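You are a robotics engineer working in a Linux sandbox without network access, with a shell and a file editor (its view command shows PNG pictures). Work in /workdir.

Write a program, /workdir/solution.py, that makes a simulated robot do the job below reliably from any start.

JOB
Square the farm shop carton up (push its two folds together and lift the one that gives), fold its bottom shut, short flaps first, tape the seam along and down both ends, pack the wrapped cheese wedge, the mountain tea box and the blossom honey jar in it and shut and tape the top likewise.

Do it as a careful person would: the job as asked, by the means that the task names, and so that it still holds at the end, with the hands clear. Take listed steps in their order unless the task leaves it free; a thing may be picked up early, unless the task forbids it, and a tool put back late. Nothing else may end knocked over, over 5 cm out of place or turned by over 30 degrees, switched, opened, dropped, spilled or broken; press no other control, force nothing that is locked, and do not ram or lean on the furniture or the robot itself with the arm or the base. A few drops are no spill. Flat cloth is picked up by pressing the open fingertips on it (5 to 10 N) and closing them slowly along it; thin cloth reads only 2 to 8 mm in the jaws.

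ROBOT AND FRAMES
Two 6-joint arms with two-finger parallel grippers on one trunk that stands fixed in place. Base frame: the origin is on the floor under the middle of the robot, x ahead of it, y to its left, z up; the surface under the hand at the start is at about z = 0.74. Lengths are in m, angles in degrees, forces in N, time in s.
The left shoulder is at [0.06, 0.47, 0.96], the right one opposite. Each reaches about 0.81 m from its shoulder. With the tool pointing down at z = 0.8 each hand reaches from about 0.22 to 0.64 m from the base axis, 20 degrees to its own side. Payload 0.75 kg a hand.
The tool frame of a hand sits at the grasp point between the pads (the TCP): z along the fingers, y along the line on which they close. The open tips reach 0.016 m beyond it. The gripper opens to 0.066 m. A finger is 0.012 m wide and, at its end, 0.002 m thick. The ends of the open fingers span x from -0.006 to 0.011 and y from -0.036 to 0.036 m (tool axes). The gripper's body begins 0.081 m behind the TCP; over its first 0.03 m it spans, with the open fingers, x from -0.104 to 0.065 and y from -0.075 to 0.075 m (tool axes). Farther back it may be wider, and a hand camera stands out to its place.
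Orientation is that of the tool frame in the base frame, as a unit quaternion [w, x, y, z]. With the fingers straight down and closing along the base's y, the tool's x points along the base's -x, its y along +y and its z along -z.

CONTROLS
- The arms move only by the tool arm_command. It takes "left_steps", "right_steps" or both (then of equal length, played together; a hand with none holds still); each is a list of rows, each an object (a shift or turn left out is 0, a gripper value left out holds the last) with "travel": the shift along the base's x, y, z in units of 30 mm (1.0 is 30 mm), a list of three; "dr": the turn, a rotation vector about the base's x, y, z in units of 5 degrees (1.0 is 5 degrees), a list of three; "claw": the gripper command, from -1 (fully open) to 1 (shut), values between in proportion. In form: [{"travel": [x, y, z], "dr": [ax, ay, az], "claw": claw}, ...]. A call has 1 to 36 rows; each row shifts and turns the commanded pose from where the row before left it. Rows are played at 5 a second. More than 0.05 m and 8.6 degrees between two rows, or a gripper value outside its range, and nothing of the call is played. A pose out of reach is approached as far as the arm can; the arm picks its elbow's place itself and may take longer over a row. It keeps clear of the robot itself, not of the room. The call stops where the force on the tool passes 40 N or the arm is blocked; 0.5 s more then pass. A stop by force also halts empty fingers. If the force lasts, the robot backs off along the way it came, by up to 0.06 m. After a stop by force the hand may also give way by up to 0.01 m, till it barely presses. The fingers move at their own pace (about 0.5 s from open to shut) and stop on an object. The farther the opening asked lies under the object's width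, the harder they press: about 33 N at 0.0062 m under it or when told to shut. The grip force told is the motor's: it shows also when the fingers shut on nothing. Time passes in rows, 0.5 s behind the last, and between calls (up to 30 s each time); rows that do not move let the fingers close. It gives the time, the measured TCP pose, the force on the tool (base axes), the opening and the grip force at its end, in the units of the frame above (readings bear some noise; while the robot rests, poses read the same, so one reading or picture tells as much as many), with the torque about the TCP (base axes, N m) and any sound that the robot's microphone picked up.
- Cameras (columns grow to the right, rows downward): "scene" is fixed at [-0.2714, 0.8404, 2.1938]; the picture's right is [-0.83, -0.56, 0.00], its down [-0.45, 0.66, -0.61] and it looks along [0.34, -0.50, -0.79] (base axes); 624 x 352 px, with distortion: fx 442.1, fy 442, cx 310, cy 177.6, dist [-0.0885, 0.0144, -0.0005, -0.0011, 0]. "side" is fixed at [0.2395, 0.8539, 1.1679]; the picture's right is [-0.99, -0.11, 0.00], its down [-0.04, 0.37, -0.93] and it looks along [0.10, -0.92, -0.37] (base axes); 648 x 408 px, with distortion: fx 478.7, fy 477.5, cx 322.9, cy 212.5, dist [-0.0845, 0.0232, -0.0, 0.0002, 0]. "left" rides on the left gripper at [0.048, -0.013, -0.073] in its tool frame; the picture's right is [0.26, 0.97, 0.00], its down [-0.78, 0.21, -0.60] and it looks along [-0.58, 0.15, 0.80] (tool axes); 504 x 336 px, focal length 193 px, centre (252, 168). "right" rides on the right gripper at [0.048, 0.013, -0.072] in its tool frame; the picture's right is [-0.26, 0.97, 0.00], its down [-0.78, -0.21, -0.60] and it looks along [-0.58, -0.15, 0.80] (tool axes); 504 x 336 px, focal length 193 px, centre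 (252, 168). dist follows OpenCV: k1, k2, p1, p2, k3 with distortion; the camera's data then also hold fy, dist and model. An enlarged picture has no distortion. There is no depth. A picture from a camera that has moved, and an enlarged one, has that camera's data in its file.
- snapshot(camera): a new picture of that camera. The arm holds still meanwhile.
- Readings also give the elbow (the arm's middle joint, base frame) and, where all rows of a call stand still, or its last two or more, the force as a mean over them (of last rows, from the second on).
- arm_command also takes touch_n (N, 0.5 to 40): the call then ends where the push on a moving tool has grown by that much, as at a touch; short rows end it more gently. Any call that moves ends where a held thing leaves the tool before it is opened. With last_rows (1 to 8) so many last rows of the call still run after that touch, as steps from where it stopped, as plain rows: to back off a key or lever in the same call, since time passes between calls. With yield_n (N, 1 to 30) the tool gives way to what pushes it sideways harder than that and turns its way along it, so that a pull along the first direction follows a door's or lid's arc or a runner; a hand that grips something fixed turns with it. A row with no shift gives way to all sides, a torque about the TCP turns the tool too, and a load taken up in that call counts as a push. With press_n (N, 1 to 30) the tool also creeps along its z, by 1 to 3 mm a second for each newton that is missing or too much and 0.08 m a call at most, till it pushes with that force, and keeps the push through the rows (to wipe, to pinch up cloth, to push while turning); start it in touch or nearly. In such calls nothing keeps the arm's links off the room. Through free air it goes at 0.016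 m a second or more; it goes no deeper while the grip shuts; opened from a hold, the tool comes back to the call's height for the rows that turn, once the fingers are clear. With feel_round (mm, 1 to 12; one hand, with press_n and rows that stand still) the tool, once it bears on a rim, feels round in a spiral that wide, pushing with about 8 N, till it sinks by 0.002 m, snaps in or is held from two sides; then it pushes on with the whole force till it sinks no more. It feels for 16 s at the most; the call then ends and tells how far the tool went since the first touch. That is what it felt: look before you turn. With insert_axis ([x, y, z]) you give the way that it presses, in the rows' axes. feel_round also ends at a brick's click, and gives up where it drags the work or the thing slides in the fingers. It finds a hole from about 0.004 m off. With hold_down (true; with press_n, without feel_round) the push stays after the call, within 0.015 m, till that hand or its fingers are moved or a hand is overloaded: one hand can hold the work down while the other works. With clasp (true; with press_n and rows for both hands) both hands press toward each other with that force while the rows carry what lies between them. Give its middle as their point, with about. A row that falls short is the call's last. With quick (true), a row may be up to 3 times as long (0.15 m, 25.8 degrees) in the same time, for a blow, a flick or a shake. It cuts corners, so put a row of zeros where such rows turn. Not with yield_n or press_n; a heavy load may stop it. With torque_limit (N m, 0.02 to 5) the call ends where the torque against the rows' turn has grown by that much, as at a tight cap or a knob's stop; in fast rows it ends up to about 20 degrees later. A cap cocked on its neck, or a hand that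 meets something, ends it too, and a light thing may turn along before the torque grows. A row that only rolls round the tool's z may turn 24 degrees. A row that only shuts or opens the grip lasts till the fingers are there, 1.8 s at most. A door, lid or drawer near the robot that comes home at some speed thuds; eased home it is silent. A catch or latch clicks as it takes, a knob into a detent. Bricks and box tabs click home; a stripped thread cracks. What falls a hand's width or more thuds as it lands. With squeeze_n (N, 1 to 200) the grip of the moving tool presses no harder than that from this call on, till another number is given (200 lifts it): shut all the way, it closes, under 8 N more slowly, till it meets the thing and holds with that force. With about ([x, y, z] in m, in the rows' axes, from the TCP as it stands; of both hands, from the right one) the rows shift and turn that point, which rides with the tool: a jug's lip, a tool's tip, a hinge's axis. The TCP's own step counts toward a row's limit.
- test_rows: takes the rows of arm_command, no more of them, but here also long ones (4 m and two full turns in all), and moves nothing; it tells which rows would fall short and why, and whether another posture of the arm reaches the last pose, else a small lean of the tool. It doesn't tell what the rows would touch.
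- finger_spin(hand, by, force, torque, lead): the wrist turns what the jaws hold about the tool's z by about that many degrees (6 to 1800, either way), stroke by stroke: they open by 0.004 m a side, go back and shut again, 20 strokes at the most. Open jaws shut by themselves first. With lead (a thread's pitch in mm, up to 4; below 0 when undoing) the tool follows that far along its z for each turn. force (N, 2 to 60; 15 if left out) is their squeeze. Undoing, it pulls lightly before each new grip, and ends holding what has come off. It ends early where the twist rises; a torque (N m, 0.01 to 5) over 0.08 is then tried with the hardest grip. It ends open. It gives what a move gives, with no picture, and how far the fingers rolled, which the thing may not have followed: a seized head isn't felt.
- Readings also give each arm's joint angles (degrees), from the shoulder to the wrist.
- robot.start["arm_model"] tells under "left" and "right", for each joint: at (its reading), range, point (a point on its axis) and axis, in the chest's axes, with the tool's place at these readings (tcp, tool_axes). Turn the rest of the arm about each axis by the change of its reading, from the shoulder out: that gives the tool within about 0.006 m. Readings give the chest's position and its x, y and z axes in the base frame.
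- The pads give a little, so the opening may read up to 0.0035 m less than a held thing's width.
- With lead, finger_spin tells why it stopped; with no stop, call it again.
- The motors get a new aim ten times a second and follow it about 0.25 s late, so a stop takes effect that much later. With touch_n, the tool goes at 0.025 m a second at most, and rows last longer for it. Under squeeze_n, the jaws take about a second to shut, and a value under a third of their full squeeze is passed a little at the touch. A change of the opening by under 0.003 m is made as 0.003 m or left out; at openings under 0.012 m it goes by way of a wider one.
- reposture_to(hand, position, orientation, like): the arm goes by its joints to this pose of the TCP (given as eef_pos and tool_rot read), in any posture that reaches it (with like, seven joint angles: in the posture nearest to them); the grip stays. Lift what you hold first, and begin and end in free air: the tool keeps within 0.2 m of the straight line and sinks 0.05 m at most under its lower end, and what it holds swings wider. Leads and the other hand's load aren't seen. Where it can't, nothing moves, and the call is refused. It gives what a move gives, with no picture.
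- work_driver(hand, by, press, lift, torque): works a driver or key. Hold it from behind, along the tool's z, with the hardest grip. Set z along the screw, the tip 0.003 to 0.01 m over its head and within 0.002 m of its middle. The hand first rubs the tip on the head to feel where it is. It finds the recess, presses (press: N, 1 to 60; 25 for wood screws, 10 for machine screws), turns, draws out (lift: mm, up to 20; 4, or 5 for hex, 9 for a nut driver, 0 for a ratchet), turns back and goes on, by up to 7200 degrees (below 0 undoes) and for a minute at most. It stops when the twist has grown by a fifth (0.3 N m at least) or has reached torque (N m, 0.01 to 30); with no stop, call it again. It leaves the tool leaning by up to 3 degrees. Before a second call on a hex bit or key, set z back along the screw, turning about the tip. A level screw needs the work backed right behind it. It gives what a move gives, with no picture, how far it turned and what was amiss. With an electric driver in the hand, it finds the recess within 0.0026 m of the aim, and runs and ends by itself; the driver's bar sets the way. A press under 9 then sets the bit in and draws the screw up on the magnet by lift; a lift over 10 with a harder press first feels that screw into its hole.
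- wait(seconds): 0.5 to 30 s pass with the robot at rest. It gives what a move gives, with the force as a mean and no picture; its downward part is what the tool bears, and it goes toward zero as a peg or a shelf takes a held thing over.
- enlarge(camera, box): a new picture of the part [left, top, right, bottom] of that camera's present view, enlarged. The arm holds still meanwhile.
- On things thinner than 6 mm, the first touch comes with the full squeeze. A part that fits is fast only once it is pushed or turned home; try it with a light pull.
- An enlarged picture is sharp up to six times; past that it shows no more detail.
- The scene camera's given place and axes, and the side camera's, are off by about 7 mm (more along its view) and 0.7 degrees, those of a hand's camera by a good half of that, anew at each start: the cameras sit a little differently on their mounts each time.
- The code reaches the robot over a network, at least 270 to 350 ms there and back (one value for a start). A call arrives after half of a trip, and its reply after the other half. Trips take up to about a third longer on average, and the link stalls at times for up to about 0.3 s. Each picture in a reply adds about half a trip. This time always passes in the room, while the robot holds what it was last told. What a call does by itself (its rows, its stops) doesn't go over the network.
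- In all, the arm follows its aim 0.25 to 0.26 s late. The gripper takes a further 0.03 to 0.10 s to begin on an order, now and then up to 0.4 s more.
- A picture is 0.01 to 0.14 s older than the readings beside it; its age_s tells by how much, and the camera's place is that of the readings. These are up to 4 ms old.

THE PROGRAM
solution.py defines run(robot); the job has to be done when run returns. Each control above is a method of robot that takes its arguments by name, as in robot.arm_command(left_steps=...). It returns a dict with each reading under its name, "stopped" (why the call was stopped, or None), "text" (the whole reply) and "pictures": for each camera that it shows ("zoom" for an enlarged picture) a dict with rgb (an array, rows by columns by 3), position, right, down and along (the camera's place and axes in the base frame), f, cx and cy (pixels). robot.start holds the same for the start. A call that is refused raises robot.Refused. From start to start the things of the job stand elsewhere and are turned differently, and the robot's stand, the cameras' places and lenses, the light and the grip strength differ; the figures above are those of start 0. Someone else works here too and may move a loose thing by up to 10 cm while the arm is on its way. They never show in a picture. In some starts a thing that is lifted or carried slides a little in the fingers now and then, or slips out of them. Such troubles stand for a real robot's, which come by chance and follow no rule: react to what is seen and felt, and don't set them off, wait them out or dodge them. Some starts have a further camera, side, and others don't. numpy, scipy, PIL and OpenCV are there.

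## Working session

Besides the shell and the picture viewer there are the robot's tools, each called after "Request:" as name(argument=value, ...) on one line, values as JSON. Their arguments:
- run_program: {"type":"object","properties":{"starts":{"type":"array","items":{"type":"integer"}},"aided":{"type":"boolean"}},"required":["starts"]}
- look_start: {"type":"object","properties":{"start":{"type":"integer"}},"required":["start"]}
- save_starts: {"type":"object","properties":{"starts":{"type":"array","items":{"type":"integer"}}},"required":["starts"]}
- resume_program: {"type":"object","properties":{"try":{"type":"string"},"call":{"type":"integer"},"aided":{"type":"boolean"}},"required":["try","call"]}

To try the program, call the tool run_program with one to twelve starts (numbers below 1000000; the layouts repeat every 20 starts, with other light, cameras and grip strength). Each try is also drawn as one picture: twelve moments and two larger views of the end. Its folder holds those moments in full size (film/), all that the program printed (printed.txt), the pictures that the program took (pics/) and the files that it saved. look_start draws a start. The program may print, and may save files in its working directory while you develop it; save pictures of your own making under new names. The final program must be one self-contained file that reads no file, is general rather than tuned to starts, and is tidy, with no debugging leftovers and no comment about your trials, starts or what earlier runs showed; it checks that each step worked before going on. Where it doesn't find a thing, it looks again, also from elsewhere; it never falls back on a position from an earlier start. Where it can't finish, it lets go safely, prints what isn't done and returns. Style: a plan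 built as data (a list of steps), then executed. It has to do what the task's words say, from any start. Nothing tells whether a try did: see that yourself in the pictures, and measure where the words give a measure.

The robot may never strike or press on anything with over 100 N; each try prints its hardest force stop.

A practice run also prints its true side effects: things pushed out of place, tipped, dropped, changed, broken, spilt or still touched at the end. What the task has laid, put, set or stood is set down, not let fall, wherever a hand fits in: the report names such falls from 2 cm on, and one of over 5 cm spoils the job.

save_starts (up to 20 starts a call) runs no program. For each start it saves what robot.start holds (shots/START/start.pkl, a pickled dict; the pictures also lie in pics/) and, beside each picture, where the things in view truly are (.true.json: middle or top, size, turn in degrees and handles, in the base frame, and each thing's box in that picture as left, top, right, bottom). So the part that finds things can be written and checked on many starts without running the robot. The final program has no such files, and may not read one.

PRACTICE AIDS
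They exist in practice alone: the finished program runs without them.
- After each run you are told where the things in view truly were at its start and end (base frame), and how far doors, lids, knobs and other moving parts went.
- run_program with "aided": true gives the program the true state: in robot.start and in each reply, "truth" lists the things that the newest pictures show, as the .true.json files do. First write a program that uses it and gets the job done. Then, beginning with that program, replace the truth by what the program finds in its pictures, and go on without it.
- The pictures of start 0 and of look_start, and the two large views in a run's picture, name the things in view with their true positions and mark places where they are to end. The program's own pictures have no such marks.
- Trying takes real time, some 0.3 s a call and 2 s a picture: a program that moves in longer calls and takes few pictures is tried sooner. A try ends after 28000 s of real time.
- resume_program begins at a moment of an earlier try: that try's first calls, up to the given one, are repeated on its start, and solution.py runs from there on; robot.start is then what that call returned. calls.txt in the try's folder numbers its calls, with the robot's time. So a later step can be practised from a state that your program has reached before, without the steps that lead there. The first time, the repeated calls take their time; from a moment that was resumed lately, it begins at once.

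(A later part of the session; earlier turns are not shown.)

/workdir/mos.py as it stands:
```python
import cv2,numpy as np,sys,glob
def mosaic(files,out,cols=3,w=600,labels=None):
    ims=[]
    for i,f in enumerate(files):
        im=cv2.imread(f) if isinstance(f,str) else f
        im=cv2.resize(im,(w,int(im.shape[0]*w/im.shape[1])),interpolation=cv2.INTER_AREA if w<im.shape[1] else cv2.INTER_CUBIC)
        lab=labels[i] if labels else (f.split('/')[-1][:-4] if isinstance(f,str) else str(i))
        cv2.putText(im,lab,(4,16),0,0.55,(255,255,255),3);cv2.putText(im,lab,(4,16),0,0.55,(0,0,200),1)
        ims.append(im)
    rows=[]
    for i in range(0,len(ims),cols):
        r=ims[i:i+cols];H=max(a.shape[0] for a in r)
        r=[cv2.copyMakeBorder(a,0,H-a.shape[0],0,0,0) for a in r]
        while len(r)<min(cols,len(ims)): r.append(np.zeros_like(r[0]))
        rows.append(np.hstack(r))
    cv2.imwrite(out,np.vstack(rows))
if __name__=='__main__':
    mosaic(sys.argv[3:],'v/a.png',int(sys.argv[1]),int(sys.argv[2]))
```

View /workdir/v/b.png

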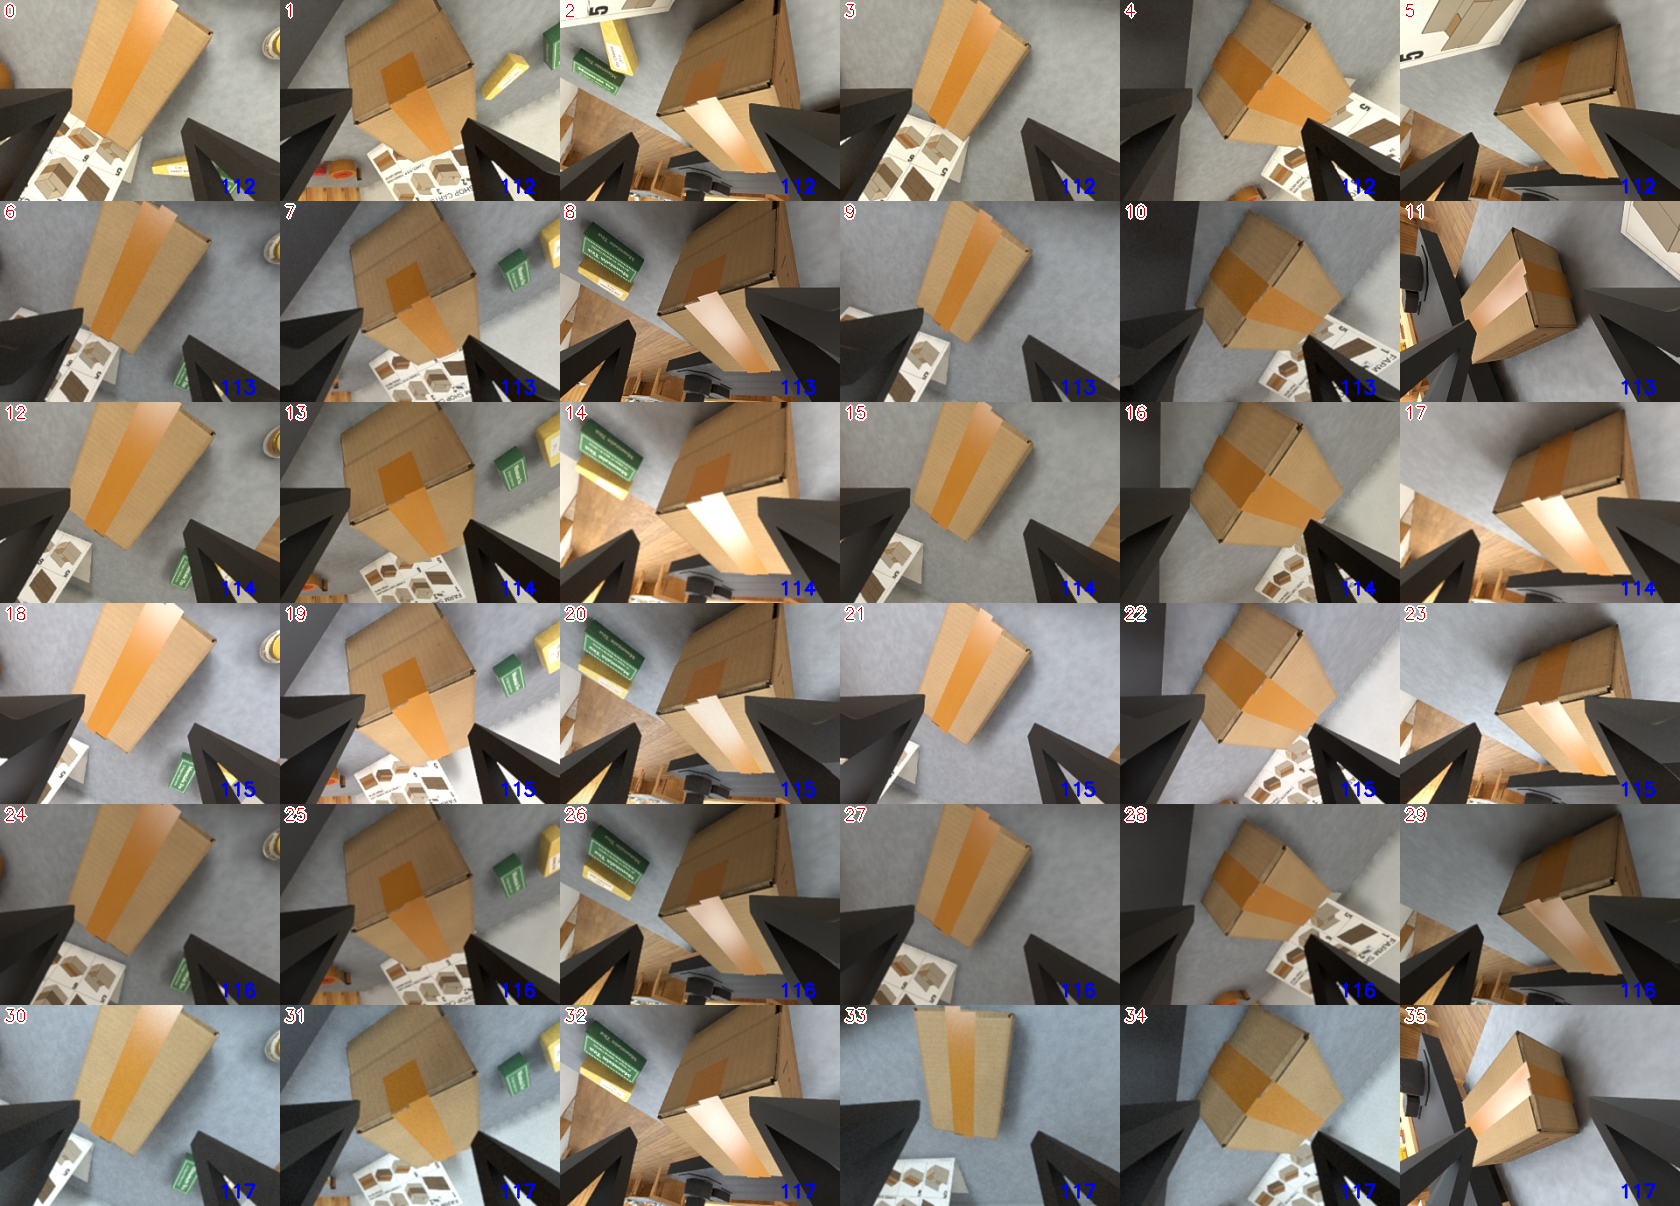

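View /workdir/v/a.png

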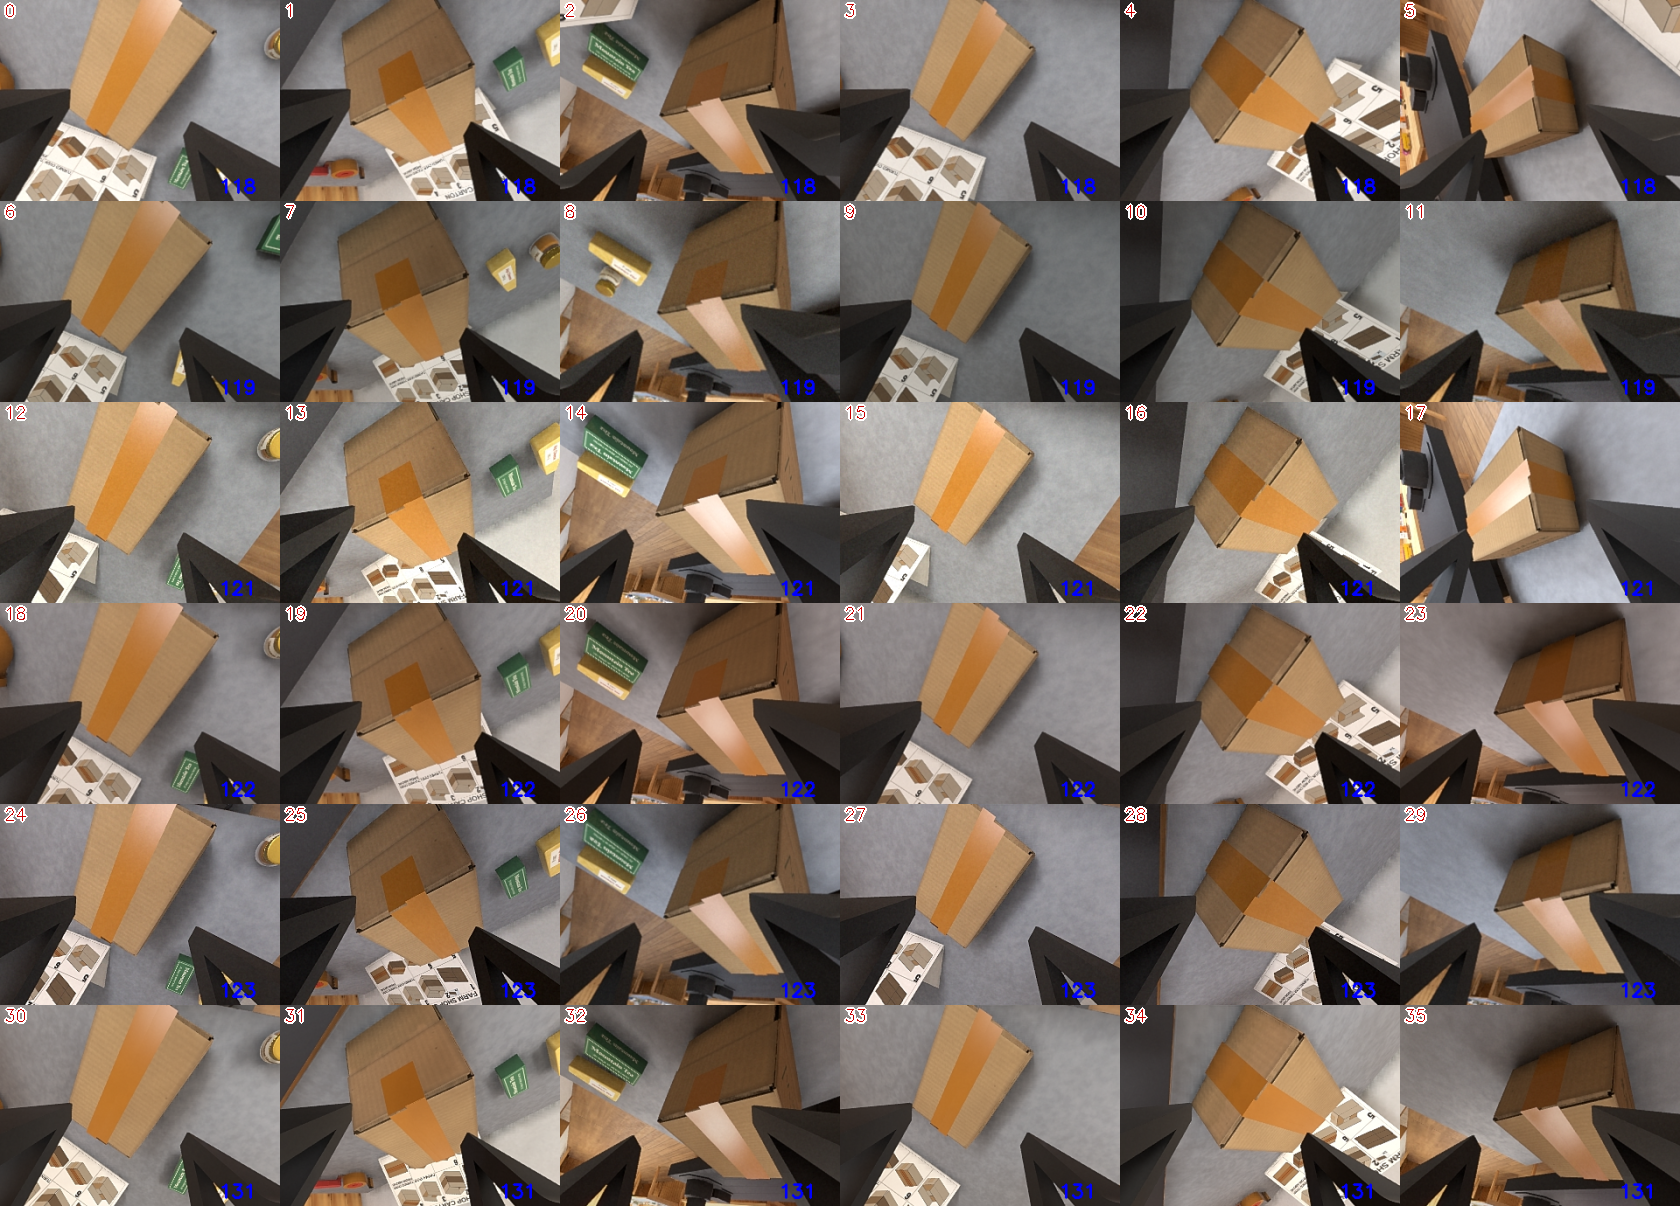

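```bash
cd /workdir && for s in 112 115 123; do echo "-- $s"; grep -n "wait" runs/113_start$s/calls.txt | head; ls runs/113_start$s/pics | grep png | wc -l; done; ls runs/113_start115/pics | grep png | sed -n 18,50p | tr '\n' ' '; cat tp2.py | head -30; grep -n "def find" -A48 src/d1_find.py | head -90
```

```text
-- 112
126:126 376.9 s wait
388:388 1046.0 s wait
421:421 1150.6 s wait
135
-- 115
55:55 175.2 s wait
179:179 510.8 s wait
438:438 1160.5 s wait
145
-- 123
172:172 519.4 s wait
216:216 645.1 s wait
516:516 1422.0 s wait
162
051_left.png 055_left.png 057_left.png 060_left.png 064_left.png 067_left.png 072_left.png 075_left.png 083_left.png 084_right.png 087_left.png 089_left.png 091_left.png 094_left.png 096_left.png 100_left.png 102_left.png 110_left.png 116_left.png 119_left.png 121_left.png 128_left.png 133_left.png 136_left.png 139_left.png 141_left.png 144_left.png 148_left.png 150_left.png 153_left.png 160_left.png 166_left.png 174_left.png """tp2.py RUN : the program's own tape pictures (seam, near, far; bottom then top) of each try"""
import sys,glob,json,cv2,numpy as np,os,re
from mos import mosaic
ims=[]
for d in sorted(glob.glob('runs/%s_start*'%sys.argv[1])):
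    if sys.argv[2:] and d.split('start')[1] not in sys.argv[2:]: continue
    P=[(int(os.path.basename(f).split('_')[0]),f.split('_')[-1][:-4],f) for f in glob.glob(d+'/pics/*.png')]; P=sorted(p for p in P if p[0])
    s=''
    for k,p in enumerate(P):
        pair=k+1<len(P) and p[1]=='left' and P[k+1][1]=='right' and P[k+1][0]==p[0]+1
        s+='W' if pair else 'w' if s[-1:]=='W' else p[1][0]
    M=[m for m in re.finditer(r'Ww(l{2,6}r{1,3})(?=W|$)',s)]
    print(d,[m[1] for m in M])
    for m in (M[0],M[-1]) if M else ():
        a,b=m.span(1); nl=m[1].count('l')
        for k in (a,a+nl-1,b-1):
            im=cv2.imread(P[k][2])[:230,100:420].copy(); cv2.putText(im,d.split('start')[1],(250,220),0,.7,(255,0,0),2); ims.append(im)
mosaic(ims,'v/a.png',6,280)
66:def find(job, *things):
67-    """Looks from one lookout after another till it has seen where the things are. Those that may
68-    have fallen over get a second look."""
69-    missing = list(things)
70-    side = "right" if things[0] in GUNS else "left"
71-    for spot in LOOKOUTS[things[0]]:
72-        view = look_at(job.rig, side, spot)
73-        for thing in list(missing):
74-            kinds = next((kinds for kinds in (GUNS, JARS) if thing in kinds), [thing])
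75-            seen = sighting([view], kinds)
76-            if seen and len(kinds) > 1:
77-                seen = sighting([look_at(job.rig, side, seen[1], 0.34, 0.95, kinds is JARS), view], kinds)
78-            if seen:
79-                job.places = dict([item for item in job.places.items() if item[0] not in kinds] + [seen])
80-                missing.remove(thing)
81-        if not missing:
82-            return
83-    raise Failed("not found: the " + " and the ".join(thing.name for thing in missing))
84-
85-
86-def calibrate_arms(job):
87-    """Views the flat carton in many postures; how it seems to shift tells each arm's errors."""
88-    rig = job.rig
89-    rig.travel(PARK, above=ALOFT)
90-    for spot in LOOKOUTS[FLAT_CARTON]:
91-        guesses = likely_places([look_at(rig, "right", spot)], FLAT_CARTON)
92-        if not guesses:
93-            continue
94-        views, target = [], vec(max(guesses[0][0], 0.35), guesses[0][1], TABLE)
95-        for side in ("right", "left"):
96-            for pose in most_varied(rig[side], viewpoints(rig[side], target, (0.3, 0.38, 0.46, 0.54), 0.9), 9):
97-                rig.travel({side: pose})
98-                views.append(rig.look(side))
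99-            rig.travel({side: PARK[side]})
100-        fit = calibrate(rig, views, max(guesses, key=lambda g: covered(views, FLAT_CARTON.shape(g)).sum()))
101-        if fit.support > 0.7:
102-            job.places[FLAT_CARTON], job.lying = fit.values[:3], np.r_[fit.values[:3], FLAT]
103-            return
104-    raise Failed("the flat carton was not seen well enough")
105-
106-
107-def watch(rig, sides=SIDES):
108-    """Lifts the hands to where their cameras overlook the carton, and returns their views."""
109-    rig.travel({side: looking_at(rig[side], vec(0.37, -0.03, 0.86), 0.42, -70 * SIDES[side], 33, -60 * SIDES[side])
110-                for side in sides}, above=ALOFT)
111-    return [rig.look(side) for side in sides]
112-
113-
114-def fit_carton(views, shape, guesses, spread):
```

```bash
cd /workdir && python3 - <<'EOF'
import glob,os,cv2
from mos import mosaic
ims=[]
for s,lo,hi in ((115,46,64),(112,414,440),(123,160,200)):
    P=sorted((int(os.path.basename(f).split('_')[0]),f) for f in glob.glob(f'runs/113_start{s}/pics/*.png'))
    sel=[p for p in P if lo<=p[0]<=hi][:8]
    print(s,[os.path.basename(p[1]) for p in sel])
    for n,f in sel:
        im=cv2.imread(f); cv2.putText(im,f'{s}:{n}',(350,325),0,.9,(255,0,0),2); ims.append(im)
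    while len(ims)%4: ims.append(ims[-1]*0)
mosaic(ims,'v/a.png',4,400)
EOF
sed -n 120,128p runs/113_start112/calls.txt | tr '\n' ';'; echo; sed -n 412,424p runs/113_start112/calls.txt | tr '\n' ';'; echo; sed -n 384,390p runs/113_start112/calls.txt | tr '\n' ';'; echo; sed -n 205,218p runs/113_start123/calls.txt | tr '\n' ';'
```

```text
115 ['046_left.png', '049_left.png', '051_left.png', '055_left.png', '057_left.png', '060_left.png', '064_left.png']
112 ['414_right.png', '416_left.png', '418_left.png', '425_left.png', '433_left.png', '434_right.png']
123 ['166_left.png', '167_right.png', '174_left.png', '175_right.png', '192_left.png', '193_right.png']
120 347.1 s arm_command;121 347.4 s snapshot;122 348.0 s snapshot;123 352.0 s arm_command;124 353.7 s arm_command;125 361.0 s arm_command;126 376.9 s wait;127 378.2 s arm_command;128 382.7 s arm_command;
412 1131.2 s arm_command;413 1131.6 s snapshot;414 1133.8 s arm_command;415 1134.1 s snapshot;416 1136.2 s arm_command;417 1138.0 s arm_command;418 1139.5 s arm_command;419 1145.0 s arm_command;420 1148.8 s arm_command;421 1150.6 s wait;422 1152.5 s arm_command;423 1154.0 s arm_command;424 1155.5 s arm_command;
384 1013.1 s snapshot;385 1021.2 s arm_command;386 1023.0 s arm_command;387 1030.1 s arm_command;388 1046.0 s wait;389 1050.2 s arm_command;390 1057.9 s arm_command;
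205 608.9 s arm_command;206 610.3 s arm_command;207 617.5 s arm_command;208 622.0 s arm_command;209 624.2 s arm_command;210 625.6 s arm_command;211 633.7 s arm_command;212 634.9 s arm_command;213 641.8 s arm_command;214 642.2 s snapshot;215 642.8 s snapshot;216 645.1 s wait;217 647.0 s arm_command;218 648.5 s arm_command;
```

View /workdir/v/a.png

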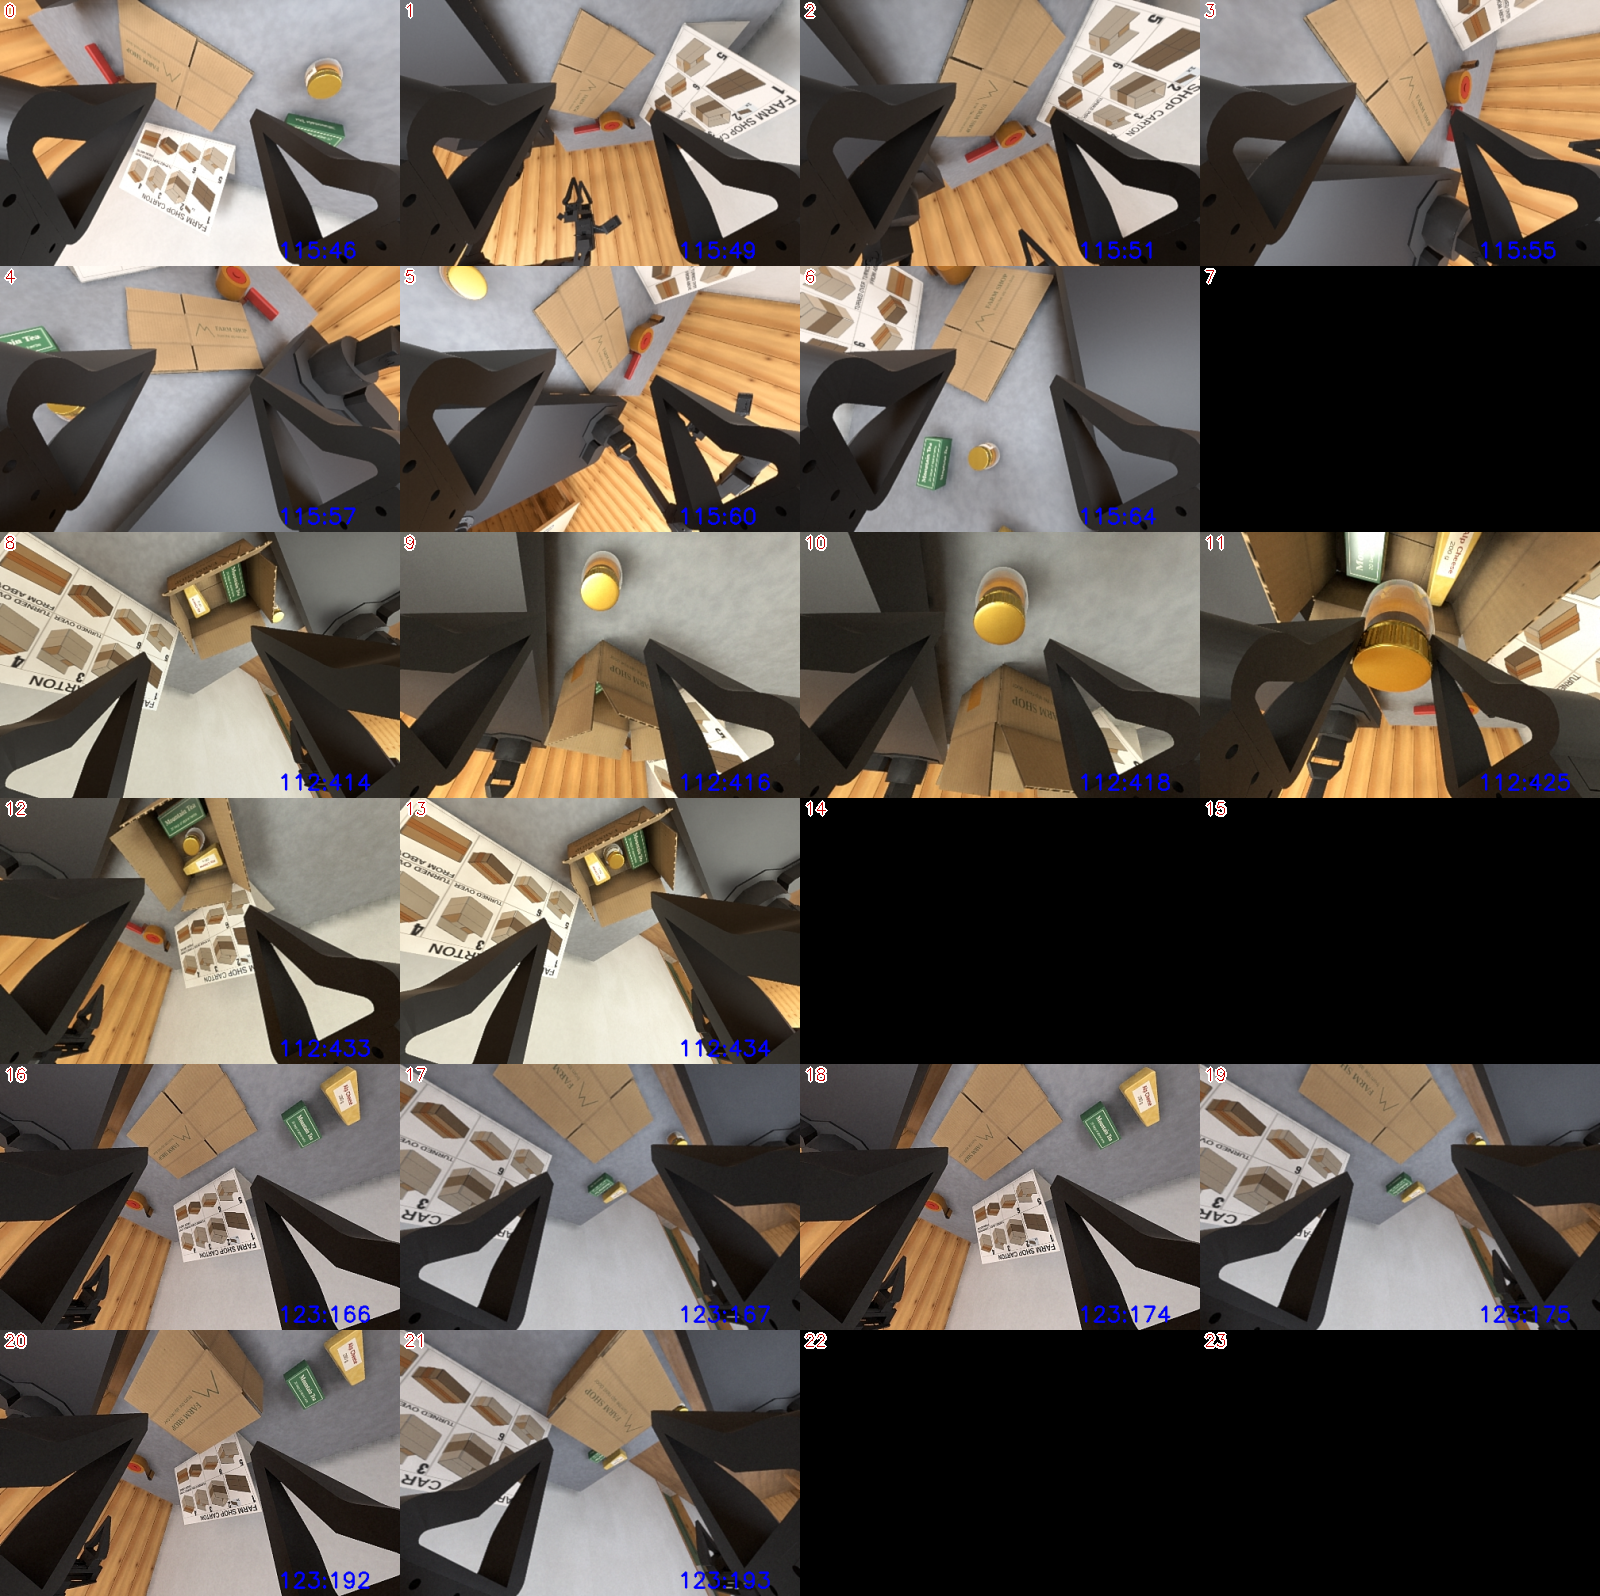

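```bash
cd /workdir && python3 - <<'EOF'
import glob,os,cv2
from mos import mosaic
ims=[]
for s,w,before,after in ((115,55,5,3),(112,421,2,6),(123,216,4,4)):
    P=sorted((int(os.path.basename(f).split('_')[0]),f) for f in glob.glob(f'runs/113_start{s}/pics/*.png'))
    P=[p for p in P if p[0]]
    C=[int(l.split()[0]) for l in open(f'runs/113_start{s}/calls.txt') if 'snapshot' in l]
    print(s,len(P),len(C))
    k=sum(c<w for c in C)
    for j in range(k-before,k+after):
        im=cv2.imread(P[j][1]); cv2.putText(im,f'{s}:c{C[j]}',(320,325),0,.9,(255,0,0),2); ims.append(im)
mosaic(ims,'v/a.png',4,400)
EOF
```

```text
115 141 141
112 131 131
123 158 158
```

View /workdir/v/a.png

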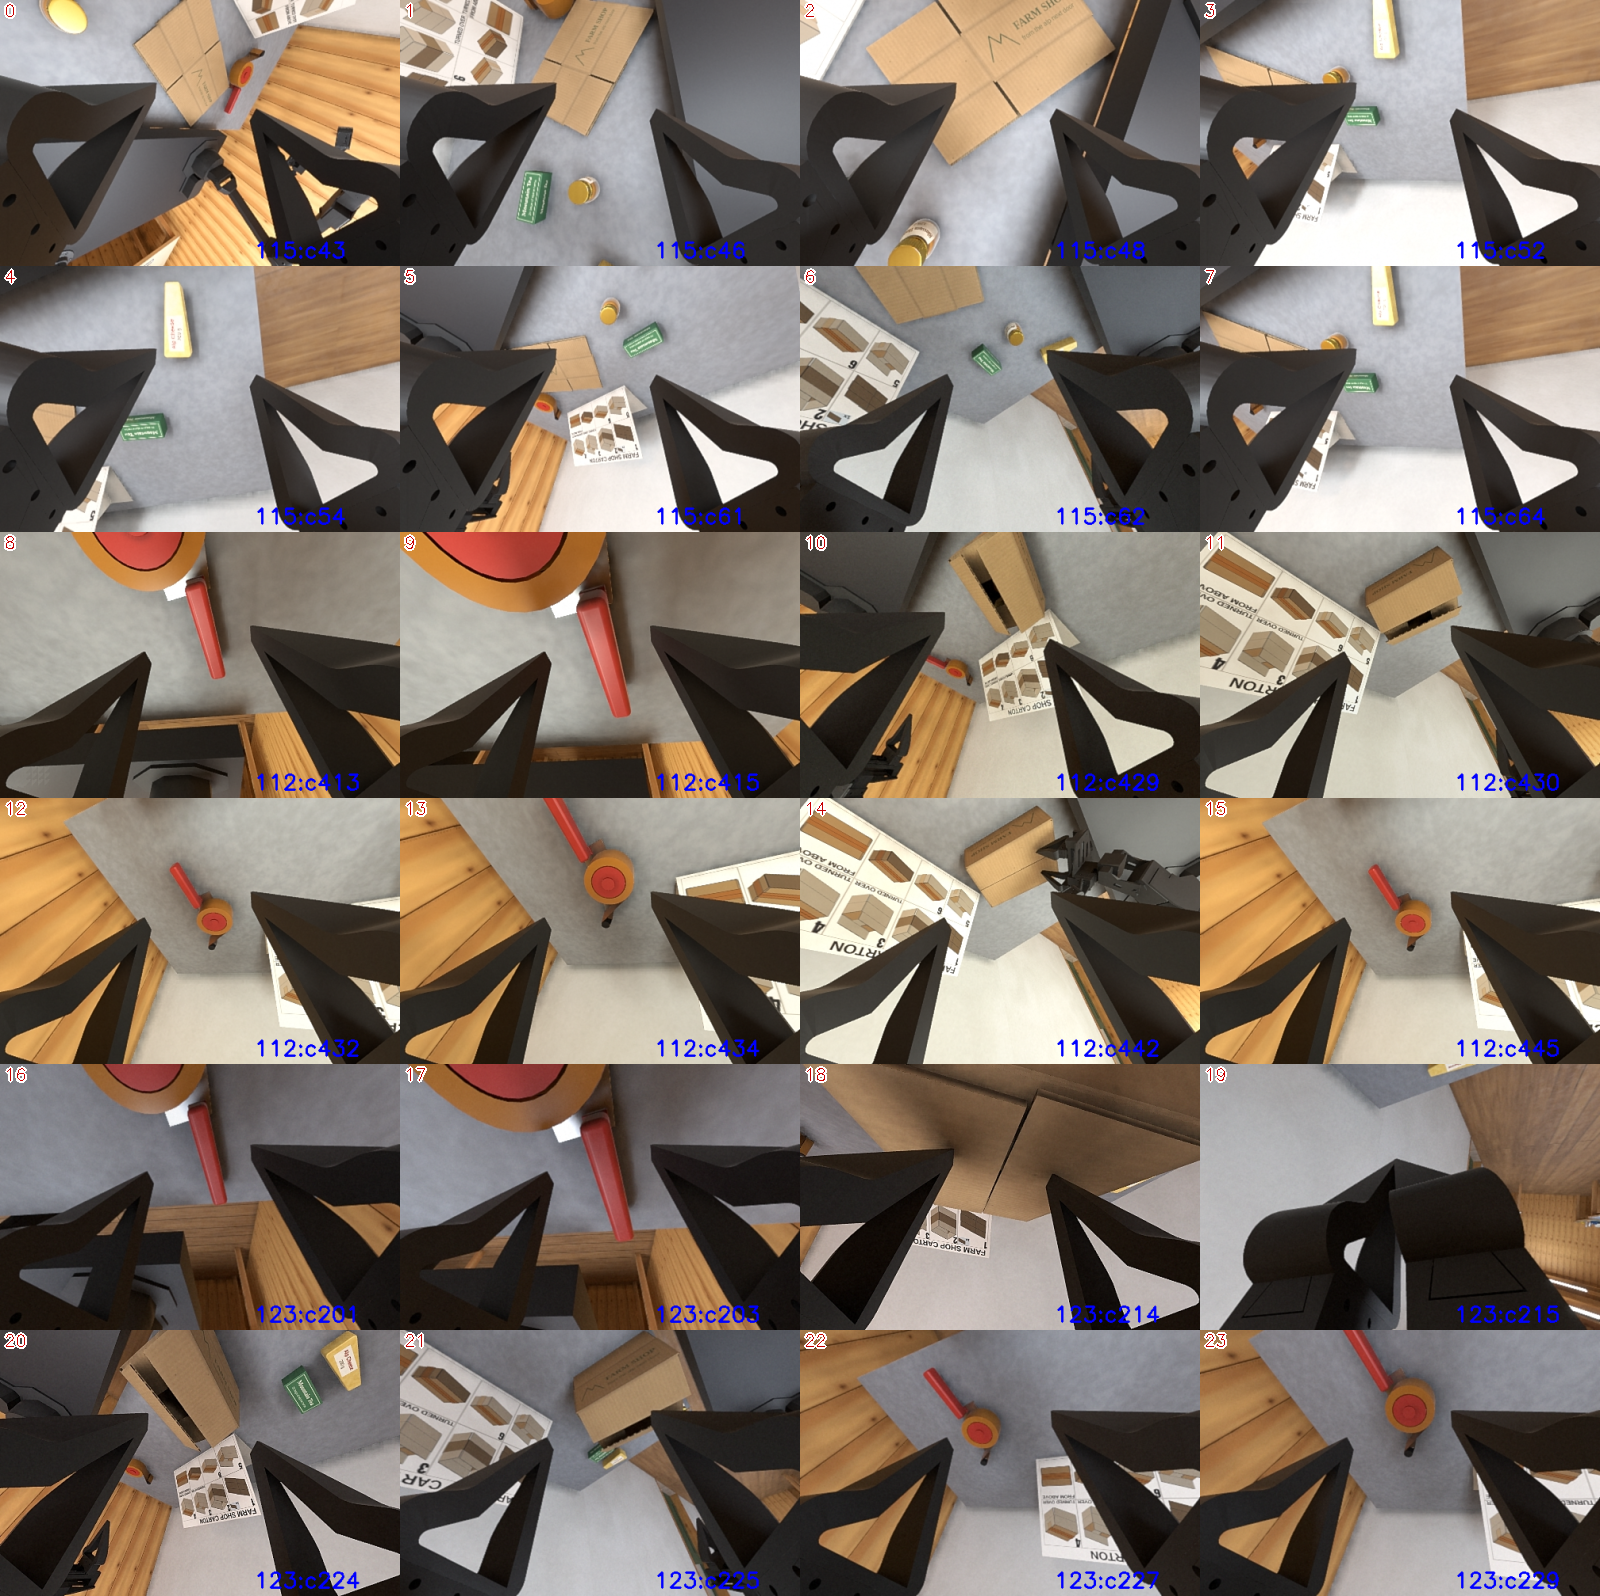

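```bash
cd /workdir && cmp solution.py runs/113_start123/solution.py && echo same; grep -n -i -E "truth|open\(|pickle|imwrite|imread|np\.load|debug|TODO|start [0-9]" solution.py; grep -n "^import\|^from" solution.py; grep -c "print(" solution.py; sed -n 1,14p solution.py
```

```text
same
7:import itertools
8:import re
9:from dataclasses import dataclass, field, replace
10:from functools import partial
12:import cv2
13:import numpy as np
14:from scipy.ndimage import binary_closing, binary_dilation, binary_fill_holes, binary_opening, map_coordinates
15:from scipy.optimize import least_squares
16:from scipy.spatial import ConvexHull
17:from scipy.spatial.transform import Rotation
10
"""Squares, tapes, packs and closes the farm shop carton with a two-armed robot.

The robot calibrates its arms on the flat carton, finds every thing by fitting a model's outline
to the pictures of its hand cameras, and works through PLAN, checking each step as it goes.
Lengths are in metres, angles in degrees, forces in newtons.
"""
import itertools
import re
from dataclasses import dataclass, field, replace
from functools import partial

import cv2
import numpy as np
from scipy.ndimage import binary_closing, binary_dilation, binary_fill_holes, binary_opening, map_coordinates
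```

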